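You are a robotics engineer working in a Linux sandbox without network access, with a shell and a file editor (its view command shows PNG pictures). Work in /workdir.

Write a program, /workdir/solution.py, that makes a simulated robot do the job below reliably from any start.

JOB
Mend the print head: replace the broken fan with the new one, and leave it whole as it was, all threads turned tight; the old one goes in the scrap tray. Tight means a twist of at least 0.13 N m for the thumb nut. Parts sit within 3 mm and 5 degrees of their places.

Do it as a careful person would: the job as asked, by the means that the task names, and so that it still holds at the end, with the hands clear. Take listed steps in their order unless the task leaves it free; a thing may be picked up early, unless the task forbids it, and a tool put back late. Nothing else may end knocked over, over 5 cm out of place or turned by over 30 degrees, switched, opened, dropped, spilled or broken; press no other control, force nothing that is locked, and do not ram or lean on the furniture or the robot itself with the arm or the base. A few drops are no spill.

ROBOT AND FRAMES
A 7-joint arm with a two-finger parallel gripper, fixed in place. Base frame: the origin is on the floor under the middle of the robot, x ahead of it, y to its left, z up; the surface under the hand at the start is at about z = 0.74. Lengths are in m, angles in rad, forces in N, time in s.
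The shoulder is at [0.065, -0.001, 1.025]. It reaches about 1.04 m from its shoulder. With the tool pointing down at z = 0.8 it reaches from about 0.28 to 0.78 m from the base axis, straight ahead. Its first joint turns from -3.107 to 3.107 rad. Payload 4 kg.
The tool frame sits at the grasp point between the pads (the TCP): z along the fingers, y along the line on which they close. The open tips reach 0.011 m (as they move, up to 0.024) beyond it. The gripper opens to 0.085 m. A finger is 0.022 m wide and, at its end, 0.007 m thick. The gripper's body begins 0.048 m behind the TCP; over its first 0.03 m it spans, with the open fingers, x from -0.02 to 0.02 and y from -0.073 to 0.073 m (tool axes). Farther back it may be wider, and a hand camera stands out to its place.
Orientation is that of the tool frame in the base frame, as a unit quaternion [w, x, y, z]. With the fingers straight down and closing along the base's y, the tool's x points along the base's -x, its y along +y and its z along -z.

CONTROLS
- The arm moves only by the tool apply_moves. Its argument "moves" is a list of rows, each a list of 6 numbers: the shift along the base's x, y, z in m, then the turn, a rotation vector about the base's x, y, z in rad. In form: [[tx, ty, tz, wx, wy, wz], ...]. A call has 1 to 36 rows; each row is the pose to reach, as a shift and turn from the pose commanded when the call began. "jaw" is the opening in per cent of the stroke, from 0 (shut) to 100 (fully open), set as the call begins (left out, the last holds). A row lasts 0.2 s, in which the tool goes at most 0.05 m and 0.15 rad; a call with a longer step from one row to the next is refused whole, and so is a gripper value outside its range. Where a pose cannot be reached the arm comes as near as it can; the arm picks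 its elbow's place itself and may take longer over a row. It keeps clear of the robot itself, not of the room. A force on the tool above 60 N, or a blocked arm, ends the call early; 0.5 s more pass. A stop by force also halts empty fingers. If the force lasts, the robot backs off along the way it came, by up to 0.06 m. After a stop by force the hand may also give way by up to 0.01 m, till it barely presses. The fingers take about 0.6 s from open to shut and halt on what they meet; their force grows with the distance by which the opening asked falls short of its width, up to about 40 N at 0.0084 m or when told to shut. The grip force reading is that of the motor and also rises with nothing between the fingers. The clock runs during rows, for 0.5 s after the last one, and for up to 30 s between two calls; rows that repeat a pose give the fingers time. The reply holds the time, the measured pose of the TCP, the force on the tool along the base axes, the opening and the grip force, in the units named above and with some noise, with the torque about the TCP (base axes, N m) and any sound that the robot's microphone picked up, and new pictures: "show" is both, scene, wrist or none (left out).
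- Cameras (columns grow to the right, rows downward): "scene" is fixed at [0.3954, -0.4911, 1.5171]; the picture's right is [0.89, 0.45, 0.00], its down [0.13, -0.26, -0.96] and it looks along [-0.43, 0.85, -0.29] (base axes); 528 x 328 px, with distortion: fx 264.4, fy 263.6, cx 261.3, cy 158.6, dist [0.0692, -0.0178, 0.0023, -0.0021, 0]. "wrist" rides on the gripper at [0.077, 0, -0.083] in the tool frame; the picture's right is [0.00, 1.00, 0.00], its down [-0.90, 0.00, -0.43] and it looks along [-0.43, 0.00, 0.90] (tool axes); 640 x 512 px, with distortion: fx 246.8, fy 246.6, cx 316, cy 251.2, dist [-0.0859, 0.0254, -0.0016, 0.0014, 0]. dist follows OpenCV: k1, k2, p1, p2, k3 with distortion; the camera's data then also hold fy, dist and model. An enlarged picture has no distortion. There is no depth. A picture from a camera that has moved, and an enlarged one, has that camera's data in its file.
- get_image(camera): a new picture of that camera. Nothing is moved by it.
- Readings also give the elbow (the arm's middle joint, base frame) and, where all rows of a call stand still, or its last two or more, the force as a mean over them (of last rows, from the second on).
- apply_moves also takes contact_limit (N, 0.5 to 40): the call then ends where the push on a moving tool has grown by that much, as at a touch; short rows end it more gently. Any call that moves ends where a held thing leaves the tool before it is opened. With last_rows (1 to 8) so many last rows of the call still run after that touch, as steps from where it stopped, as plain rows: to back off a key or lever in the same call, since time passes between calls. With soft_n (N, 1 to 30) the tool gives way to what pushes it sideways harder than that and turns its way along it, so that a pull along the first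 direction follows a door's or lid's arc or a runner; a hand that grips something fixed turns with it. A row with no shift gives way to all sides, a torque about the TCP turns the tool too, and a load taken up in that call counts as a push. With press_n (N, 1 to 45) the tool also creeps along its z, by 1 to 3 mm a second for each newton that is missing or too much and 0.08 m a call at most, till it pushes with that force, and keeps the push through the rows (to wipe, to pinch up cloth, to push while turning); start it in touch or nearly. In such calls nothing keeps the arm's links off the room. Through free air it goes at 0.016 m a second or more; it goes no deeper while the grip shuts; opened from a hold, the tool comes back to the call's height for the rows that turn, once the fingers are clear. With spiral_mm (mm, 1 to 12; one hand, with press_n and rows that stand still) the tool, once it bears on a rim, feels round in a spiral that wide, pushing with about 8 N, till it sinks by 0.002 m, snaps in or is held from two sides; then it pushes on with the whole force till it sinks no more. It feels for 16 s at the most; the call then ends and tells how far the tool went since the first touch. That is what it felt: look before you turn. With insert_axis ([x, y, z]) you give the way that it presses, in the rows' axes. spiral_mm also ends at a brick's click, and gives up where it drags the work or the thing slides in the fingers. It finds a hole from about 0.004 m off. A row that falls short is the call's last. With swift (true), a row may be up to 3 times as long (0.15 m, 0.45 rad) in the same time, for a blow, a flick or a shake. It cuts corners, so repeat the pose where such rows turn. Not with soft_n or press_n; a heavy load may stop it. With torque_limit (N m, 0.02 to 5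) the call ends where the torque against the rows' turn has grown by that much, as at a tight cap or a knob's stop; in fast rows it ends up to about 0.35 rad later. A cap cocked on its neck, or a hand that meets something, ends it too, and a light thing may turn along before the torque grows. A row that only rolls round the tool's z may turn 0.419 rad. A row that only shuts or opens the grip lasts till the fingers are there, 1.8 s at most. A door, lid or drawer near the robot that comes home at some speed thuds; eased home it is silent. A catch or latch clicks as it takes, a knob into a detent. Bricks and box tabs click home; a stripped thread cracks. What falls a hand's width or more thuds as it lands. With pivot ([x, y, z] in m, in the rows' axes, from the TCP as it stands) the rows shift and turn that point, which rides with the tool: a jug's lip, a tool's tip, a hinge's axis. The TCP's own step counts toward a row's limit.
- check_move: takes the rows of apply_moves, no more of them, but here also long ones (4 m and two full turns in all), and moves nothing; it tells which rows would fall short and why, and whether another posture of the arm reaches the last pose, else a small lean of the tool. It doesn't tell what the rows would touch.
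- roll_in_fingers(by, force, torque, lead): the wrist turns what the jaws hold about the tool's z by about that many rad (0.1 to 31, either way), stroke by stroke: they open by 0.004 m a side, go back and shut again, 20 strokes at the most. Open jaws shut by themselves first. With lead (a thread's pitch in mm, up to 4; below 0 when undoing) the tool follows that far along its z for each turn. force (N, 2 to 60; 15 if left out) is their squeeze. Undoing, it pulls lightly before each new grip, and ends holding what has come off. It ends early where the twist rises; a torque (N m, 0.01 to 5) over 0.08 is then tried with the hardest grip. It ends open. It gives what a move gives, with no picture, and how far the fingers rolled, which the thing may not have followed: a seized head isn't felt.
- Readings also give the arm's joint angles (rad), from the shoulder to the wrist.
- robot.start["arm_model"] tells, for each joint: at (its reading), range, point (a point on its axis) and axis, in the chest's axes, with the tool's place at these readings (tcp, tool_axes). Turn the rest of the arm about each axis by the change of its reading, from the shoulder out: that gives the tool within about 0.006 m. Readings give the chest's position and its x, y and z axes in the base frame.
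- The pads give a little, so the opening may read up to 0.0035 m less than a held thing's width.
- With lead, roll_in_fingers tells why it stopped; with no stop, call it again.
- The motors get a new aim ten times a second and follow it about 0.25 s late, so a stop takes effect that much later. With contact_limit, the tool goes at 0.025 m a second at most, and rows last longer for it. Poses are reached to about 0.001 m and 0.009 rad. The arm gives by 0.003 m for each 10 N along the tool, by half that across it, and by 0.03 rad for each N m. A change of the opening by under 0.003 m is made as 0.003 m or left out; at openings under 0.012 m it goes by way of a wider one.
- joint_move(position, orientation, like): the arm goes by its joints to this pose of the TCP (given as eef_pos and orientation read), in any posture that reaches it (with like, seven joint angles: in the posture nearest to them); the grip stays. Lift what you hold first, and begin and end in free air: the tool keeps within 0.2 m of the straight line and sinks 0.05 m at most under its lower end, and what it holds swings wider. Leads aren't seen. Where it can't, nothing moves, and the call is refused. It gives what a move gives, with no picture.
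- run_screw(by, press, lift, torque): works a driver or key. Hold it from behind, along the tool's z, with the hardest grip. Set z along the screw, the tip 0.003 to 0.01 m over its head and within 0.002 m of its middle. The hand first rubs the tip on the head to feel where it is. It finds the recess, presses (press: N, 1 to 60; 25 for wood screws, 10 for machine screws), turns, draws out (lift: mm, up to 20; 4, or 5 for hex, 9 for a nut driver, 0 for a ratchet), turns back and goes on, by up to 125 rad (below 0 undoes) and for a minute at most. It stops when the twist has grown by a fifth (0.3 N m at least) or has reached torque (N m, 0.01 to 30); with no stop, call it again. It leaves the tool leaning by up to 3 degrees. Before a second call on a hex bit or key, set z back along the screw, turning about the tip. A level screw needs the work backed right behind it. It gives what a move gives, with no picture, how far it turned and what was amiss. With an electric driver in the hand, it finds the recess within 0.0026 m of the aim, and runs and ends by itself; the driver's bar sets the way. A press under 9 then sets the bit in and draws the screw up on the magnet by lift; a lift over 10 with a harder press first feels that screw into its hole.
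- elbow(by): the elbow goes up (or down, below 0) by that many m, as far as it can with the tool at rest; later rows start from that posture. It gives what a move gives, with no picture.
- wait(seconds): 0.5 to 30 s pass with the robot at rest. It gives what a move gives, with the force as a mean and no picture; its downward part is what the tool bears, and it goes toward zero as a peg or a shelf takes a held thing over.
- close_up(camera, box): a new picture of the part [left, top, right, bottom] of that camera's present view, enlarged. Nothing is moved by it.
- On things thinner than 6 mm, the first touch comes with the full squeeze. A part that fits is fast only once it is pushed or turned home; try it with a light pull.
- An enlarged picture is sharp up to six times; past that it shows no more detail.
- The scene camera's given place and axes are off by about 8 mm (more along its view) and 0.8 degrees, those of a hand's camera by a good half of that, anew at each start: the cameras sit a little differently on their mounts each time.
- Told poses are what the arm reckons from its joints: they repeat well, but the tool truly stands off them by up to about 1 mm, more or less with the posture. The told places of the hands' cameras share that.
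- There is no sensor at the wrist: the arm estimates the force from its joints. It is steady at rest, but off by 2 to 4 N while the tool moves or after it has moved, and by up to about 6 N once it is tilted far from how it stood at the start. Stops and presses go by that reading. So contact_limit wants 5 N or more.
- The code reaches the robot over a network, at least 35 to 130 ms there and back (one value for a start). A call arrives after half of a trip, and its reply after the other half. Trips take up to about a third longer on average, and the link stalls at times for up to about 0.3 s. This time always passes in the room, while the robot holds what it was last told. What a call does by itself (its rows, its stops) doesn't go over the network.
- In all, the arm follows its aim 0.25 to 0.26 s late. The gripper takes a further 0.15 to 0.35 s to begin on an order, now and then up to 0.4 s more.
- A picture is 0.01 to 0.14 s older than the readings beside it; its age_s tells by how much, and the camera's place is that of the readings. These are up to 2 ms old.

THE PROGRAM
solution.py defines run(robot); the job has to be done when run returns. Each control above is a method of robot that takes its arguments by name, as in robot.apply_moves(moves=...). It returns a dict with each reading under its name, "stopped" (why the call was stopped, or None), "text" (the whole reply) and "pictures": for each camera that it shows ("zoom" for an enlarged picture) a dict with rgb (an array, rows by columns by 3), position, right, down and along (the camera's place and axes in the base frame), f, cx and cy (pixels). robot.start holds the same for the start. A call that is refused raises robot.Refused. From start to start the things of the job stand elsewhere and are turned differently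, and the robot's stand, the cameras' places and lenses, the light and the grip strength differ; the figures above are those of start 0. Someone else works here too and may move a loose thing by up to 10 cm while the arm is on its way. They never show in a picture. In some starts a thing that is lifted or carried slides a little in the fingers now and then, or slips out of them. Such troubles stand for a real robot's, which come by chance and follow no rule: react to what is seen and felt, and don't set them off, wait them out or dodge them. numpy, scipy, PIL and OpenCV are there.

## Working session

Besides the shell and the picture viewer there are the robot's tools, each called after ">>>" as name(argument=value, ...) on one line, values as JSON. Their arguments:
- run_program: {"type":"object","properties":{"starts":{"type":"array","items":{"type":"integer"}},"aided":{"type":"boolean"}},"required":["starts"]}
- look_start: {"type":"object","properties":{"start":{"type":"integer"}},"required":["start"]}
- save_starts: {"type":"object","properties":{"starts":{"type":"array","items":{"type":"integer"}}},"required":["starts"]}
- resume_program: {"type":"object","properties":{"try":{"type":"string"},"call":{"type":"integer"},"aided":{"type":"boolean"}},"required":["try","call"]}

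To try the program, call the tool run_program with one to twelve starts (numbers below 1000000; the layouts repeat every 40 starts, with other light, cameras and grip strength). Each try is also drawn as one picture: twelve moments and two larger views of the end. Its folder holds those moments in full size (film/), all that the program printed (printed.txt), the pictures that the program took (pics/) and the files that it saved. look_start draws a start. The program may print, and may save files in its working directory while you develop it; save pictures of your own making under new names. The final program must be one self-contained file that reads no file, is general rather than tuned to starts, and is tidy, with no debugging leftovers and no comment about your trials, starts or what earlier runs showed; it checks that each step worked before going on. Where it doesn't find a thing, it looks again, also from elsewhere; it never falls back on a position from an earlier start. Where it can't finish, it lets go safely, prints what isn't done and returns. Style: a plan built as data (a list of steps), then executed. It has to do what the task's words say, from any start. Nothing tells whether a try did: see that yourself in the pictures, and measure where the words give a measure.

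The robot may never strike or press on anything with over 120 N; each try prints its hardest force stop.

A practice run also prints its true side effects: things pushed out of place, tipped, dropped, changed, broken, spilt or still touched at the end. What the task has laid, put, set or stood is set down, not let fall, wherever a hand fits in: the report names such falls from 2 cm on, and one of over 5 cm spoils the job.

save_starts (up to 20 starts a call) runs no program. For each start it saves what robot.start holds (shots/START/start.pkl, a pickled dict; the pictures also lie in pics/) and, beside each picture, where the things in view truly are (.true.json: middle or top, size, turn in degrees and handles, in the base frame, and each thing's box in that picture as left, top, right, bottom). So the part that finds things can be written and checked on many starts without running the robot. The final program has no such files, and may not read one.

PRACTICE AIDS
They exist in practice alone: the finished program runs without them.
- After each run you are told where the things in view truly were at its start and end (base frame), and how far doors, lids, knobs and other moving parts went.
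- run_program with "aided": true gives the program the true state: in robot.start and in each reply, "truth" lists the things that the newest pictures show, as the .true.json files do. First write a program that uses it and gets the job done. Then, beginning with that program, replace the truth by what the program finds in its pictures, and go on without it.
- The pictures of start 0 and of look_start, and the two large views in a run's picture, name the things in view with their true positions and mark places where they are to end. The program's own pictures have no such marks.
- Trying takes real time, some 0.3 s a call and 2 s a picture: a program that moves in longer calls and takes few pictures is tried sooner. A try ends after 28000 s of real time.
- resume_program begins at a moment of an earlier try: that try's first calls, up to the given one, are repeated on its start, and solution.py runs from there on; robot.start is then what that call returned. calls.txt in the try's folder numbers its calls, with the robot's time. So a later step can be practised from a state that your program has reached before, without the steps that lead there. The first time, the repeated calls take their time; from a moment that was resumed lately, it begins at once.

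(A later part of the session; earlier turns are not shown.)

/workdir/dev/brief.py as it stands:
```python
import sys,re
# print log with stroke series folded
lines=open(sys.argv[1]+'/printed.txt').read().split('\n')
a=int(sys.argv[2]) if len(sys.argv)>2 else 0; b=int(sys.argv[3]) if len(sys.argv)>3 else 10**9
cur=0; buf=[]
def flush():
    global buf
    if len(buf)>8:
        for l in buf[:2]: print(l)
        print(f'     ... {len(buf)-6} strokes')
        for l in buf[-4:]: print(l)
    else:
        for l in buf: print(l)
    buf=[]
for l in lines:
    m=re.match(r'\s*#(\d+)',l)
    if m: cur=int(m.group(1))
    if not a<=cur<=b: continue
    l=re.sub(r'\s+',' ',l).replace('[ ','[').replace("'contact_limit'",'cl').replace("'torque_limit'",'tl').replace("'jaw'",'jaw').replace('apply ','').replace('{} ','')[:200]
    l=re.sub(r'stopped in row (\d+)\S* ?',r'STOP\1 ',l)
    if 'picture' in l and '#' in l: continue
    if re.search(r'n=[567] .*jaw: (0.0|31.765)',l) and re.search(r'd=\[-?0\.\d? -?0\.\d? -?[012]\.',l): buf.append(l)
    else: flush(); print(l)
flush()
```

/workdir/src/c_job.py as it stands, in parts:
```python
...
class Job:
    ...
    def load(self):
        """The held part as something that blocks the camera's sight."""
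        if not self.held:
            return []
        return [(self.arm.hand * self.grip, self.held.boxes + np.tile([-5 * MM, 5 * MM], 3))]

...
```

```bash
cd /workdir && python3 dev/brief.py runs/013_start0 201 375
```

```text
 #201 417s n=6 d=[0. 0. -20.] {cl: 8} -> [-183.8 31.2 29. ] w=28.8 F=[0.1, 1.3, 0.7] Tz=0.26 j3=-0.1 j7=-1.2 
 #202 418s n=2 d=[0. 0. 0.] {jaw: 0.0} -> [-183.7 31.1 29. ] w=14.5 F=[0.1, 1.2, 0.6] Tz=0.25 j3=-0.1 j7=-1.2 
 #203 420s n=4 d=[0. 0. 10.] {cl: 20} -> [-183.7 31. 39.4] w=14.5 F=[0.8, 0.1, -0.5] Tz=-0.15 j3=-0.1 j7=-1.2 
 #204 423s n=12 d=[107.7 -153. 74. ] -> [0.6 -1.4 113.1] w=14.5 F=[1.5, 0.8, 0.2] Tz=0.15 j3=-0.1 j7=-0.9 
 fit v033 ['GUARD'] share=0.89 [-0.7 -1.3 83.5] yaw=0.7 tilt=1.4 in hand [0.8 -1.1 -29.6] tilt=1.3 (was [-0. -1. -28.7])
 #206 424s n=2 d=[0.8 -0.5 -7. ] -> [1.6 -0.7 106.7] w=14.5 F=[1.5, 1.6, -1.5] Tz=0.08 j3=-0.1 j7=-0.9 
 #207 426s n=9 d=[0. 0. -21.7] {cl: 6} -> [0.8 -1.1 88.3] w=14.5 F=[1.4, 1.9, 0.3] Tz=0.15 j3=-0.1 j7=-0.9 STOP9 the force on the tool changed by as much a 
 #208 428s n=2 d=[0. 0. 0.] {jaw: 26.471} -> [0.8 -1.1 88.3] w=22.5 F=[1.4, 1.2, 0.0] Tz=0.11 j3=-0.1 j7=-0.9 
 #209 429s n=5 d=[0. 0. 45.] -> [0.2 -1.3 133.5] w=22.5 F=[1.1, 0.9, -0.6] Tz=-0.1 j3=-0.1 j7=-0.9 
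 #210 430s n=2 d=[0.4 0.2 2.8] {jaw: 28.824} -> [1.3 -0.8 136.4] w=25.2 F=[0.4, 0.8, 0.5] Tz=-0.08 j3=-0.1 j7=-0.9 
 fit v034 ['GUARD'] share=0.90 [-0.2 -0.9 58.1] yaw=-0.4 tilt=0.8
== screw on the front thumb nut (t=430, call 211)
 #212 434s n=17 d=[-77.5 87.2 -62.3] {jaw: 39.294} -> [-115.6 6.4 74.1] w=33.2 F=[1.4, 1.8, -0.2] Tz=0.06 j3=-0.5 j7=0.3 
 fit v035 ['NUT'] share=1.00 [-116.3 5.2 0.3] yaw=-90.3 tilt=0.0
 #214 436s n=3 d=[-0.2 -0. -27.8] -> [-115.6 6.2 45.9] w=33.2 F=[1.2, 0.5, -0.3] Tz=0.11 j3=-0.5 j7=0.3 
 #215 437s n=6 d=[0. 0. -20.] {cl: 8} -> [-115.4 6.3 25.8] w=33.2 F=[0.1, 1.6, 0.3] Tz=0.13 j3=-0.5 j7=0.3 
 #216 439s n=2 d=[0. 0. 0.] {jaw: 0.0} -> [-115.3 6.4 25.9] w=19.9 F=[0.0, 1.6, 0.2] Tz=0.13 j3=-0.5 j7=0.3 
 #217 440s n=4 d=[0. 0. 10.] {cl: 20} -> [-115.6 6. 36.5] w=19.9 F=[1.0, 2.2, -0.5] Tz=-0.13 j3=-0.5 j7=0.3 
 #218 444s n=15 d=[50.1 -87.3 74.2] -> [-18.6 -20.5 110.1] w=19.9 F=[1.0, 1.6, 0.1] Tz=0.19 j3=-0.3 j7=-0.3 
 fit v036 ['NUT'] share=1.00 [-19.4 -21.9 84.2] yaw=-146.6 tilt=0.5 in hand [1.5 -0.7 -25.9] tilt=0.5 (was [-0. -1.5 -25.6])
 #220 445s n=2 d=[1. 1.7 -7.6] -> [-19.1 -18.2 102.6] w=19.9 F=[1.2, 0.6, -0.7] Tz=0.08 j3=-0.3 j7=-0.3 
 #221 446s n=6 d=[0. 0. -12.7] {cl: 6} -> [-19. -18.9 92.5] w=19.9 F=[1.0, 0.9, 0.2] Tz=0.21 j3=-0.3 j7=-0.3 STOP6 the force on the tool changed by as much a 
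 #222 448s n=2 d=[0. 0. 0.] {jaw: 32.235} -> [-19. -18.8 92.6] w=27.5 F=[1.6, 0.8, -0.4] Tz=0.11 j3=-0.3 j7=-0.3 
 #223 449s n=5 d=[0. 0. 45.] -> [-19.2 -18.8 137.8] w=27.5 F=[0.9, 1.5, -1.2] Tz=-0.12 j3=-0.4 j7=-0.3 
 #224 451s n=6 d=[-0.7 -0.3 4.3] {jaw: 31.765} -> [-19.2 -19.4 142. ] w=27.5 F=[0.5, 0.5, -1.6] Tz=0.05 j3=-0.5 j7=0.2 
 fit v037 ['NUT'] share=0.97 [-19.9 -19.9 67.1] yaw=-146.5 tilt=0.5
 #226 453s n=6 d=[-0.3 -0.4 -29. ] -> [-19.6 -19.8 112.6] w=27.5 F=[1.0, 1.0, 0.6] Tz=0.06 j3=-0.3 j7=-0.3 
 #227 454s n=6 d=[0. 0. -20.] {cl: 8} -> [-19.4 -20.3 92.4] w=27.5 F=[0.2, 1.9, -0.1] Tz=0.23 j3=-0.3 j7=-0.3 
 #228 457s n=5 d=[-1. -0.2 -0.1] {tl: 0.2, jaw: 0.0} -> [-19.5 -20.1 92.4] w=19.9 F=[2.3, 2.1, 0.1] Tz=0.02 j3=0.8 j7=-1.0 
 #229 459s n=5 d=[1.1 0. 0. ] {jaw: 31.765} -> [-19.4 -19.6 92.8] w=26.9 F=[0.3, 1.1, -1.1] Tz=0.01 j3=-0.3 j7=-0.3 
 #230 462s n=5 d=[-1.1 -0. -0.2] {tl: 0.2, jaw: 0.0} -> [-19.3 -20.2 92.7] w=19.1 F=[3.5, 0.4, -1.0] Tz=0.11 j3=0.8 j7=-1.0 
 #231 464s n=5 d=[1.1 0. 0. ] {jaw: 31.765} -> [-18.9 -20.2 92.8] w=27.3 F=[1.3, 1.2, 0.0] Tz=0.01 j3=-0.3 j7=-0.3 
 #232 466s n=5 d=[-1.1 -0. -0.2] {tl: 0.2, jaw: 0.0} -> [-19. -20.1 92.6] w=19.9 F=[4.1, -0.1, -0.6] Tz=-0.01 j3=0.8 j7=-1.0 
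 #233 468s n=5 d=[1.1 0. 0. ] {jaw: 31.765} -> [-19.3 -20.2 92.8] w=26.9 F=[0.8, 2.2, -0.9] Tz=-0.02 j3=-0.3 j7=-0.3 
 #234 470s n=5 d=[-1.1 -0. -0.2] {tl: 0.2, jaw: 0.0} -> [-19.3 -20.1 92.4] w=19.1 F=[4.4, -0.2, -0.8] Tz=0.01 j3=0.8 j7=-1.0 
 #235 473s n=5 d=[1.1 0. 0. ] {jaw: 31.765} -> [-18.8 -20.4 92.1] w=27.3 F=[1.0, 0.7, 0.0] Tz=-0.02 j3=-0.3 j7=-0.3 
 #236 475s n=5 d=[-1.1 -0. -0.2] {tl: 0.2, jaw: 0.0} -> [-19.4 -20.2 92. ] w=19.9 F=[3.2, 0.2, -0.3] Tz=0.11 j3=0.8 j7=-1.0 
 #237 477s n=5 d=[1.1 0. 0. ] {jaw: 31.765} -> [-18.8 -20.2 91.9] w=26.9 F=[1.9, 1.4, -0.1] Tz=0.02 j3=-0.3 j7=-0.3 
 #238 479s n=5 d=[-1.1 -0. -0.2] {tl: 0.2, jaw: 0.0} -> [-18.8 -20. 91.6] w=19.1 F=[3.1, 0.1, -0.5] Tz=-0.01 j3=0.8 j7=-1.0 
 #239 482s n=5 d=[1.1 0. 0. ] {jaw: 31.765} -> [-19. -19.6 92.2] w=27.3 F=[0.2, 0.4, -0.9] Tz=0.0 j3=-0.3 j7=-0.3 
 #240 484s n=5 d=[-1.1 -0. -0.2] {tl: 0.2, jaw: 0.0} -> [-19.2 -20.1 91.9] w=19.9 F=[3.8, 0.6, -0.1] Tz=0.05 j3=0.8 j7=-1.0 
 #241 486s n=5 d=[1.1 0. 0. ] {jaw: 31.765} -> [-19. -20.2 91.8] w=26.9 F=[1.5, 0.9, -0.6] Tz=-0.05 j3=-0.3 j7=-0.3 
 #242 488s n=5 d=[-1.1 -0. -0.2] {tl: 0.2, jaw: 0.0} -> [-19.2 -20.2 91.7] w=19.1 F=[3.6, 0.8, 0.9] Tz=0.02 j3=0.8 j7=-1.0 
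 #243 490s n=5 d=[1.1 0. 0. ] {jaw: 31.765} -> [-19.2 -20.1 91.8] w=27.3 F=[0.5, 1.4, -0.2] Tz=-0.02 j3=-0.3 j7=-0.3 
 #244 493s n=5 d=[-1.1 -0. -0.2] {tl: 0.2, jaw: 0.0} -> [-19. -20.2 91.7] w=19.9 F=[4.4, -0.5, -0.4] Tz=-0.01 j3=0.8 j7=-1.0 
 #245 495s n=5 d=[1.1 0. 0. ] {jaw: 31.765} -> [-19. -19.4 91.9] w=26.9 F=[0.7, 1.3, 0.4] Tz=0.01 j3=-0.3 j7=-0.3 
 fit v038 ['NUT'] share=0.97 [-19.9 -19.9 65.7] yaw=-146.6 tilt=0.5
 #247 498s n=6 d=[-1.1 -0. 0.2] {tl: 0.2, jaw: 0.0} -> [-19.3 -19.9 91.4] w=19.1 F=[4.8, 0.7, -0.2] Tz=0.06 j3=0.8 j7=-1.0 
 #248 500s n=5 d=[1.1 0. 0. ] {jaw: 31.765} -> [-19.1 -19.5 91.7] w=27.3 F=[1.3, 1.1, -0.5] Tz=-0.06 j3=-0.3 j7=-0.3 
 #249 503s n=5 d=[-1.1 -0. -0.2] {tl: 0.2, jaw: 0.0} -> [-18.6 -19.9 91.7] w=19.9 F=[4.0, 0.6, -0.2] Tz=0.08 j3=0.8 j7=-1.0 
 #250 505s n=5 d=[1.1 0. 0. ] {jaw: 31.765} -> [-19.3 -19.9 91.7] w=26.9 F=[1.8, 3.1, -1.1] Tz=-0.01 j3=-0.3 j7=-0.3 
 #251 508s n=5 d=[-1.1 -0. -0.2] {tl: 0.2, jaw: 0.0} -> [-18.8 -20.2 91.3] w=19.1 F=[4.7, -0.2, -0.7] Tz=-0.04 j3=0.8 j7=-1.0 
 #252 510s n=5 d=[1.1 0. 0. ] {jaw: 31.765} -> [-19.1 -20. 91.7] w=27.3 F=[1.3, 1.6, -0.7] Tz=0.05 j3=-0.3 j7=-0.3 
 #253 513s n=5 d=[-1.1 -0. -0.2] {tl: 0.2, jaw: 0.0} -> [-18.9 -20.1 91.3] w=19.9 F=[3.7, -0.1, -0.9] Tz=0.04 j3=0.8 j7=-1.0 
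 #254 515s n=5 d=[1.1 0. 0. ] {jaw: 31.765} -> [-18.8 -19.3 90.5] w=26.9 F=[1.3, 1.1, -1.0] Tz=0.04 j3=-0.3 j7=-0.3 
 #255 517s n=5 d=[-1.1 -0. -0.2] {tl: 0.2, jaw: 0.0} -> [-19.5 -20.1 90.4] w=19.1 F=[4.4, -0.2, -0.5] Tz=-0.01 j3=0.8 j7=-1.0 
 #256 520s n=5 d=[1.1 0. 0. ] {jaw: 31.765} -> [-18.6 -20.4 90.7] w=27.3 F=[1.2, -0.1, -1.1] Tz=0.0 j3=-0.3 j7=-0.3 
 #257 523s n=5 d=[-1.1 -0. -0.2] {tl: 0.2, jaw: 0.0} -> [-19. -20.2 90.1] w=19.9 F=[4.0, -0.7, -0.2] Tz=0.04 j3=0.8 j7=-1.0 
 #258 525s n=5 d=[1.1 0. 0. ] {jaw: 31.765} -> [-19.2 -19.4 90.6] w=26.9 F=[0.1, 1.8, 0.1] Tz=-0.05 j3=-0.3 j7=-0.3 
 #259 527s n=5 d=[-1.1 -0. -0.2] {tl: 0.2, jaw: 0.0} -> [-19.5 -19.9 90.4] w=19.1 F=[4.3, 1.3, 0.7] Tz=-0.09 j3=0.8 j7=-1.0 
 #260 530s n=5 d=[1.1 0. 0. ] {jaw: 31.765} -> [-18.7 -19.7 90.6] w=27.3 F=[1.7, 0.9, -0.9] Tz=0.02 j3=-0.3 j7=-0.3 
 #261 532s n=5 d=[-1.1 -0. -0.2] {tl: 0.2, jaw: 0.0} -> [-19. -19.8 90.3] w=19.9 F=[3.3, 0.2, -0.6] Tz=0.02 j3=0.8 j7=-1.0 
 #262 534s n=5 d=[1.1 0. 0. ] {jaw: 31.765} -> [-18.8 -19.8 90.1] w=26.9 F=[0.2, 1.5, 0.0] Tz=0.0 j3=-0.3 j7=-0.3 
 #263 536s n=5 d=[-1.1 -0. -0.2] {tl: 0.2, jaw: 0.0} -> [-19.2 -20.1 89.8] w=19.1 F=[4.4, 0.6, 0.0] Tz=-0.03 j3=0.8 j7=-1.0 
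 #264 538s n=5 d=[1.1 0. 0. ] {jaw: 31.765} -> [-18.8 -20.1 89.4] w=27.3 F=[1.2, 0.9, -0.4] Tz=0.12 j3=-0.3 j7=-0.3 
 fit v039 ['NUT'] share=0.95 [-20. -19.9 64.1] yaw=-146.6 tilt=0.6
 #266 540s n=5 d=[-1.1 -0. 0. ] {tl: 0.2, jaw: 0.0} -> [-18.5 -20.2 89.5] w=19.9 F=[4.1, -1.7, -1.5] Tz=-0.06 j3=0.8 j7=-1.0 
 #267 543s n=5 d=[1.1 0. 0. ] {jaw: 31.765} -> [-19.4 -19.3 90.3] w=26.9 F=[0.2, 1.9, -1.4] Tz=-0.04 j3=-0.3 j7=-0.3 
 #268 545s n=5 d=[-1.1 -0. -0.2] {tl: 0.2, jaw: 0.0} -> [-19.5 -20. 89.1] w=19.1 F=[4.0, 1.1, -0.6] Tz=-0.05 j3=0.8 j7=-1.0 
 #269 547s n=5 d=[1.1 0. 0. ] {jaw: 31.765} -> [-19. -19.5 89.3] w=27.3 F=[0.6, 1.9, -0.4] Tz=0.04 j3=-0.3 j7=-0.3 
 #270 550s n=5 d=[-1.1 -0. -0.2] {tl: 0.2, jaw: 0.0} -> [-19.1 -19.9 88.8] w=19.9 F=[3.8, 0.0, -0.7] Tz=0.03 j3=0.8 j7=-1.0 
 #271 552s n=5 d=[1.1 0. 0. ] {jaw: 31.765} -> [-18.7 -20.3 89.9] w=26.9 F=[0.4, 0.1, 0.2] Tz=0.01 j3=-0.3 j7=-0.3 
 #272 554s n=5 d=[-1.1 -0. -0.2] {tl: 0.2, jaw: 0.0} -> [-19.5 -20. 89.4] w=19.1 F=[3.3, 2.5, -0.5] Tz=-0.04 j3=0.8 j7=-1.0 
 #273 556s n=5 d=[1.1 0. 0. ] {jaw: 31.765} -> [-18.8 -20.5 89.4] w=27.3 F=[0.5, 0.7, -0.7] Tz=-0.03 j3=-0.3 j7=-0.3 
 #274 560s n=5 d=[-1.1 -0. -0.2] {tl: 0.2, jaw: 0.0} -> [-19.2 -19.9 89.4] w=19.9 F=[3.7, 2.4, 0.2] Tz=0.01 j3=0.8 j7=-1.0 
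 #275 562s n=5 d=[1.1 0. 0. ] {jaw: 31.765} -> [-19.3 -19.3 89.5] w=26.9 F=[0.0, 1.6, -1.7] Tz=-0.07 j3=-0.3 j7=-0.3 
 #276 564s n=5 d=[-1.1 -0. -0.1] {tl: 0.2, jaw: 0.0} -> [-19.4 -20. 89.1] w=19.1 F=[3.7, 1.9, 0.1] Tz=0.01 j3=0.8 j7=-1.0 
 #277 566s n=5 d=[1.1 0. 0. ] {jaw: 31.765} -> [-19.1 -19.9 89. ] w=27.3 F=[1.4, 1.6, -0.1] Tz=-0.02 j3=-0.3 j7=-0.3 
 #278 568s n=5 d=[-1.1 -0. 0. ] {tl: 0.2, jaw: 0.0} -> [-19.7 -21.3 88.6] w=19.5 F=[-1.9, 0.0, 1.3] Tz=-0.08 j3=0.0 j7=-0.5 STOP4 the torque grew by the amount asked; the c 
 #279 571s n=6 d=[1.2 0.6 0.3] {jaw: 31.765} -> [-18.8 -18.7 89.2] w=27.5 F=[1.4, 0.9, -0.1] Tz=0.09 j3=-0.1 j7=-0.1 
 fit v040 ['NUT'] share=0.97 [-19.9 -19.9 63. ] yaw=-146.4 tilt=0.4
 #281 572s n=4 d=[0. 0. 30.] -> [-19. -19. 119.2] w=27.5 F=[1.3, 0.8, -0.4] Tz=-0.17 j3=-0.1 j7=-0.1 
== screw on the rear thumb nut (t=572, call 281)
 #282 576s n=14 d=[-11.8 123.9 -45.1] {jaw: 39.294} -> [-114.8 60.3 73.4] w=33.6 F=[0.3, 0.7, -0.2] Tz=-0.03 j3=0.2 j7=-1.2 
 fit v041 ['NUT'] share=1.00 [-115.6 60.6 0.2] yaw=-88.5 tilt=0.0
 #284 577s n=3 d=[-0.3 0.1 -27.7] -> [-115.2 60.8 46.3] w=33.6 F=[0.7, 0.7, 0.2] Tz=0.0 j3=0.2 j7=-1.2 
 #285 578s n=2 d=[-0.3 -0.2 -0.1] -> [-115.1 60.8 46.1] w=33.6 F=[0.7, 0.9, 0.2] Tz=0.0 j3=0.2 j7=-1.2 
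 #286 579s n=2 d=[-0.3 -0.2 -0. ] -> [-115.3 59.6 46.3] w=33.6 F=[0.8, 1.1, 1.2] Tz=-0.01 j3=0.2 j7=-1.2 
 #287 580s n=6 d=[0. 0. -20.] {cl: 8} -> [-115.3 59.7 25.6] w=33.6 F=[0.9, 0.3, 0.1] Tz=0.19 j3=0.2 j7=-1.2 
 #288 582s n=2 d=[0. 0. 0.] {jaw: 0.0} -> [-115.1 60.1 26.1] w=19.5 F=[1.1, 1.3, 0.2] Tz=0.13 j3=0.2 j7=-1.2 
 #289 583s n=4 d=[0. 0. 10.] {cl: 20} -> [-115.2 59.8 36.5] w=19.5 F=[1.6, 1.5, -1.3] Tz=-0.06 j3=0.2 j7=-1.2 
 #290 587s n=16 d=[68.2 -124.1 74.5] -> [20.7 19.6 110.4] w=19.5 F=[2.2, 1.3, -0.4] Tz=0.09 j3=-0.1 j7=-0.0 
 fit v042 ['NUT'] share=0.97 [20.2 19.5 83.6] yaw=-25.9 tilt=0.1 in hand [0.2 -0.5 -26.8] tilt=0.4 (was [0.2 -0.6 -25.9])
 #292 588s n=2 d=[-0. 0.2 -7. ] -> [21. 19.9 103.7] w=19.5 F=[1.5, 0.9, -1.0] Tz=0.27 j3=-0.1 j7=-0.0 
 #293 589s n=2 d=[-0.1 0.2 -0.1] -> [20.9 20. 103.8] w=19.5 F=[1.6, 0.9, -1.0] Tz=0.28 j3=-0.1 j7=-0.0 
 #294 591s n=6 d=[0. 0. -12.7] {cl: 6} -> [20.4 20.1 95.3] w=19.5 F=[0.6, -0.2, 0.8] Tz=0.11 j3=-0.1 j7=-0.1 STOP6 the force on the tool changed by as much a 
 #295 592s n=2 d=[0. 0. 0.] {jaw: 32.235} -> [20.4 20.1 95.3] w=27.5 F=[1.0, 0.3, 0.6] Tz=0.11 j3=-0.1 j7=-0.1 
 #296 594s n=5 d=[0. 0. 45.] -> [20.9 20.3 140.5] w=27.5 F=[0.7, 0.5, -0.6] Tz=-0.17 j3=-0.1 j7=-0.0 
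 #297 596s n=5 d=[-0.4 -0.2 1.5] {jaw: 31.765} -> [20.2 20.1 141.9] w=27.5 F=[1.6, 1.3, -1.5] Tz=0.04 j3=-0.0 j7=-0.4 
 fit v043 ['NUT'] share=0.82 [20.2 20. 67.2] yaw=-26.1 tilt=0.4
 #299 597s n=5 d=[0.2 -0. -28.8] -> [20.9 20.1 112.7] w=27.5 F=[0.9, 1.9, 0.3] Tz=0.09 j3=-0.1 j7=-0.0 
 #300 598s n=2 d=[-0.2 0.1 0.2] -> [20.9 20.3 113.1] w=27.5 F=[0.9, 1.9, 0.3] Tz=0.1 j3=-0.1 j7=-0.0 
 #301 599s n=2 d=[-0.2 0. 0. ] -> [20. 20.6 113.3] w=27.5 F=[0.8, 1.7, 0.2] Tz=0.06 j3=-0.1 j7=-0.0 
 #302 600s n=2 d=[-0. -0.3 -0.1] -> [20.5 19. 113.2] w=27.5 F=[0.6, 1.2, 0.4] Tz=-0.03 j3=-0.1 j7=-0.1 
 #303 602s n=6 d=[0. 0. -20.] {cl: 8} -> [20.5 20. 93.1] w=27.5 F=[1.4, 1.4, -0.3] Tz=0.04 j3=-0.1 j7=-0.1 
 #304 604s n=6 d=[-0.4 0.3 -0.2] {tl: 0.2, jaw: 0.0} -> [20.9 20.1 93.1] w=19.9 F=[4.3, -1.5, 0.5] Tz=0.13 j3=1.0 j7=-0.9 
 #305 607s n=5 d=[0.7 0. 0. ] {jaw: 31.765} -> [20.7 20.5 93.3] w=26.9 F=[1.1, 1.6, -0.3] Tz=-0.1 j3=-0.1 j7=-0.0 
 #306 610s n=5 d=[-0.7 -0. -0.2] {tl: 0.2, jaw: 0.0} -> [21.2 20. 93. ] w=19.1 F=[1.5, -0.5, 0.0] Tz=0.03 j3=0.9 j7=-0.7 STOP5 the torque grew by the amount asked; the c 
 #307 612s n=6 d=[-0.5 0.5 -0.2] {jaw: 31.765} -> [20.4 20.6 93.1] w=27.3 F=[0.7, 1.6, 0.1] Tz=-0.03 j3=-0.1 j7=-0.0 
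 fit v044 ['NUT'] share=0.76 [20.2 20.1 67. ] yaw=-26.0 tilt=0.3
 #309 614s n=5 d=[-0.7 -0. -0. ] {tl: 0.2, jaw: 0.0} -> [20.6 19.8 92.5] w=19.1 F=[3.1, -0.4, -0.2] Tz=0.01 j3=1.0 j7=-0.9 
 #310 616s n=5 d=[0.7 0. 0. ] {jaw: 31.765} -> [20.5 20.6 93.7] w=27.3 F=[1.3, 1.5, 0.2] Tz=-0.02 j3=-0.1 j7=-0.0 
     ... 12 strokes
 #323 646s n=5 d=[-0.7 -0. -0.2] {tl: 0.2, jaw: 0.0} -> [20.8 20. 91.7] w=19.9 F=[4.3, -0.8, -1.2] Tz=0.02 j3=1.0 j7=-0.9 
 #324 648s n=5 d=[0.7 0. 0. ] {jaw: 31.765} -> [20.3 20.2 91.9] w=26.9 F=[0.1, 1.6, -0.7] Tz=-0.06 j3=-0.1 j7=-0.0 
 #325 651s n=5 d=[-0.7 -0. -0.2] {tl: 0.2, jaw: 0.0} -> [21.3 19.8 91.8] w=19.1 F=[2.5, -0.1, -1.2] Tz=-0.02 j3=1.0 j7=-0.9 
 #326 653s n=5 d=[0.7 0. 0. ] {jaw: 31.765} -> [20.9 19.9 91.8] w=27.3 F=[1.6, 0.0, -0.2] Tz=0.01 j3=-0.1 j7=-0.0 
 fit v045 ['NUT'] share=0.92 [20.1 20.1 65.5] yaw=-25.9 tilt=0.3
 #328 655s n=5 d=[-0.7 -0. 0.1] {tl: 0.2, jaw: 0.0} -> [20.8 19.8 91.3] w=19.9 F=[5.2, -0.6, -1.1] Tz=-0.01 j3=1.0 j7=-0.9 
 #329 658s n=5 d=[0.7 0. 0. ] {jaw: 31.765} -> [20.6 20.8 91.8] w=26.9 F=[1.2, 0.5, -0.1] Tz=0.02 j3=-0.1 j7=-0.0 
     ... 12 strokes
 #342 688s n=5 d=[-0.7 -0. -0.2] {tl: 0.2, jaw: 0.0} -> [21.3 20.1 90.1] w=19.1 F=[3.6, 1.3, -1.6] Tz=-0.05 j3=1.0 j7=-0.9 
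 #343 690s n=5 d=[0.7 0. 0. ] {jaw: 31.765} -> [19.9 20.1 90.2] w=27.3 F=[0.3, 1.3, 0.6] Tz=-0.08 j3=-0.1 j7=-0.1 
 #344 693s n=5 d=[-0.7 -0. -0.2] {tl: 0.2, jaw: 0.0} -> [21.3 20.1 89.8] w=19.9 F=[2.5, -0.1, -0.2] Tz=0.03 j3=1.0 j7=-0.9 
 #345 695s n=5 d=[0.7 0. 0. ] {jaw: 31.765} -> [20.3 20.3 89.7] w=26.9 F=[0.8, 1.9, 0.4] Tz=-0.06 j3=-0.1 j7=-0.1 
 fit v046 ['NUT'] share=0.94 [20. 20.1 64.1] yaw=-25.9 tilt=0.1
 #347 698s n=6 d=[-0.7 -0. 0.2] {tl: 0.2, jaw: 0.0} -> [21.1 19.8 89.3] w=19.1 F=[4.9, 0.3, -0.7] Tz=-0.04 j3=1.0 j7=-0.9 
 #348 700s n=5 d=[0.7 0. 0. ] {jaw: 31.765} -> [20.6 20.4 90.1] w=27.3 F=[1.6, 0.2, -1.1] Tz=-0.12 j3=-0.1 j7=-0.1 
 #349 704s n=5 d=[-0.7 -0. -0.2] {tl: 0.2, jaw: 0.0} -> [20.4 19.9 89.9] w=19.9 F=[3.3, 3.0, -0.4] Tz=-0.01 j3=1.0 j7=-0.9 
 #350 706s n=5 d=[0.7 0. 0. ] {jaw: 31.765} -> [20.8 20. 89.8] w=26.9 F=[1.2, 2.0, -0.7] Tz=-0.09 j3=-0.1 j7=-0.1 
 #351 709s n=5 d=[-0.7 -0. -0.2] {tl: 0.2, jaw: 0.0} -> [20.7 19.8 89.4] w=19.1 F=[4.9, 1.1, -0.4] Tz=-0.01 j3=1.0 j7=-0.9 
 #352 711s n=5 d=[0.7 0. 0. ] {jaw: 31.765} -> [20.4 20.4 89.7] w=27.3 F=[1.3, 1.3, 0.0] Tz=-0.14 j3=-0.1 j7=-0.1 
 #353 714s n=5 d=[-0.7 -0. -0.2] {tl: 0.2, jaw: 0.0} -> [20.8 20.3 89.6] w=19.9 F=[2.4, 0.9, 0.3] Tz=0.03 j3=0.1 j7=-0.2 STOP3 the torque grew by the amount asked; the c 
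 #354 716s n=6 d=[-0.4 0. -0.4] {jaw: 31.765} -> [21.1 19.6 88.8] w=26.9 F=[0.1, 1.0, 0.0] Tz=-0.02 j3=0.0 j7=0.1 
 fit v047 ['NUT'] share=0.92 [20.1 20.1 63.2] yaw=-26.0 tilt=0.2
 #356 717s n=4 d=[0. 0. 30.] -> [20.6 20.1 119.4] w=26.9 F=[0.9, 0.4, -0.6] Tz=-0.17 j3=0.0 j7=0.1 
== tighten the front thumb nut (t=717, call 356)
 #357 719s n=4 d=[-56.6 -0. -0.3] {jaw: 31.765} -> [-19.5 -19.9 119.1] w=26.9 F=[1.7, 0.2, -0.4] Tz=-0.02 j3=0.0 j7=-0.0 
 #358 720s n=2 d=[-0. -0. -10.1] -> [-19.3 -19.8 109. ] w=26.9 F=[-0.1, 1.2, -0.3] Tz=0.12 j3=0.0 j7=-0.0 
 #359 721s n=6 d=[0. 0. -20.] {cl: 8} -> [-19.2 -20. 88.7] w=26.9 F=[0.7, 0.1, -0.4] Tz=0.13 j3=0.0 j7=-0.0 
 #360 734s roll_ n=1 d=[0. 0. 0.] {'by': 1.3, 'force': 40, 'torque': 0.25, 'lead': 0.8} -> [-19. -19.7 88.9] w=29.2 F=[1.5, 1.3, 0.5] Tz=0.06 j3=0.1 j7=-0.3 the twist at the wrist rose to the torque a
 #361 735s n=4 d=[0. 0. 30.] -> [-19.4 -19.6 119.1] w=29.2 F=[0.7, 1.4, 0.0] Tz=-0.15 j3=0.1 j7=-0.3 
== tighten the rear thumb nut (t=735, call 361)
 #362 737s n=4 d=[56.1 0.1 -0.1] {jaw: 31.765} -> [20.6 19.7 118.9] w=26.0 F=[0.3, -0.4, -0.6] Tz=-0.05 j3=0.0 j7=0.0 
 #363 738s n=2 d=[0. 0.1 -10. ] -> [20.6 19.4 108.8] w=26.0 F=[1.5, 0.5, 0.2] Tz=0.08 j3=0.0 j7=0.0 
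 #364 739s n=2 d=[0.1 0.2 0. ] -> [20.9 20.3 108.9] w=26.0 F=[1.5, 0.6, -0.6] Tz=-0.01 j3=0.0 j7=0.0 
 #365 740s n=2 d=[-0.2 0. 0. ] -> [20.9 20.3 108.9] w=26.0 F=[1.5, 0.7, -0.7] Tz=-0.01 j3=0.0 j7=0.0 
 #366 741s n=2 d=[-0.2 0. 0. ] -> [20.9 20.3 109. ] w=26.0 F=[1.5, 0.7, -0.7] Tz=-0.03 j3=0.0 j7=0.0 
 #367 742s n=6 d=[0. 0. -20.] {cl: 8} -> [19.9 19.8 88.5] w=26.0 F=[1.0, 1.3, 0.3] Tz=0.24 j3=0.0 j7=0.0 
 #368 750s roll_ n=1 d=[0. 0. 0.] {'by': 1.3, 'force': 40, 'torque': 0.25, 'lead': 0.8} -> [20.3 19.8 88.2] w=29.2 F=[0.7, 1.2, -0.8] Tz=0.01 j3=0.3 j7=-1.0 fingers rolled: 1.292 | strokes: 2
 #369 751s n=4 d=[0. 0. 30.] -> [20.9 19.8 119. ] w=29.2 F=[0.1, 0.7, 0.3] Tz=-0.27 j3=0.3 j7=-1.1 
 #370 754s n=11 d=[0.1 0.2 0.4] {jaw: 31.765} -> [20.3 20.3 119.3] w=26.0 F=[1.5, 0.9, -0.5] Tz=-0.05 j3=-0.0 j7=0.0 
 #371 755s n=2 d=[-0. -0.2 -10.2] -> [20.7 19.8 108.6] w=26.0 F=[-0.1, 1.5, 0.2] Tz=0.0 j3=-0.0 j7=0.0 
 #372 756s n=6 d=[0. 0. -20.] {cl: 8} -> [20.5 19.7 88.8] w=26.0 F=[0.3, 0.8, 0.6] Tz=0.18 j3=-0.0 j7=0.0 
 #373 772s roll_ n=1 d=[0. 0. 0.] {'by': 1.3, 'force': 40, 'torque': 0.25, 'lead': 0.8} -> [20.6 19.6 88.8] w=30.0 F=[1.2, 0.2, -1.0] Tz=-0.05 j3=0.0 j7=-0.2 the twist at the wrist rose to the torque 
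 #374 774s n=4 d=[0. 0. 30.] -> [20.9 20. 118.9] w=30.0 F=[1.0, 0.3, -1.6] Tz=-0.12 j3=0.0 j7=-0.2 
== check the print head (t=774, call 374)
 #375 776s n=9 d=[-28.6 0.7 11.2] {jaw: 100.0} -> [-0.3 0.1 129.9] w=85.3 F=[0.5, 0.7, -0.1] Tz=-0.15 j3=-0.3 j7=0.6 
```

```bash
cd /workdir && python3 - <<'E'
import pickle
d=pickle.load(open('runs/013_start0/v048.pkl','rb'))
print(d['truth'])
E
```

```text
[{'name': 'new fan', 'centre': [0.41, 0.354, 0.791], 'size': [0.05, 0.05, 0.015], 'yaw': -45.0, 'tilt': 0, 'foot_top_z': [0.784, 0.799]}, {'name': 'fan guard', 'centre': [0.41, 0.354, 0.807], 'size': [0.051, 0.051, 0.016], 'yaw': -45.0, 'tilt': 0, 'foot_top_z': [0.799, 0.815]}, {'name': 'thumb nut', 'centre': [0.382, 0.354, 0.809], 'size': [0.02, 0.019, 0.013], 'yaw': -49.0, 'tilt': 0, 'foot_top_z': [0.803, 0.816]}, {'name': 'thumb nut', 'centre': [0.438, 0.354, 0.809], 'size': [0.02, 0.019, 0.013], 'yaw': 104.0, 'tilt': 0, 'foot_top_z': [0.803, 0.816]}, {'name': 'broken fan', 'centre': [0.195, 0.611, 0.751], 'size': [0.05, 0.05, 0.015], 'yaw': -85.0, 'tilt': 0, 'foot_top_z': [0.744, 0.759]}, {'name': 'scrap tray', 'top': [0.195, 0.61, 0.744], 'size': [0.116, 0.096], 'yaw': -85.0}, {'name': 'print head leaflet', 'centre': [0.527, 0.615, 0.873], 'size': [0.42, 0.193, 0.265], 'yaw': -33.0, 'tilt': 0, 'foot_top_z': [0.74, 1.005]}, {'name': 'scrap tray', 'centre': [0.195, 0.61, 0.754], 'size': [0.13, 0.11, 0.028], 'yaw': -85.0, 'tilt': 0, 'foot_top_z': [0.74, 0.768]}]
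```

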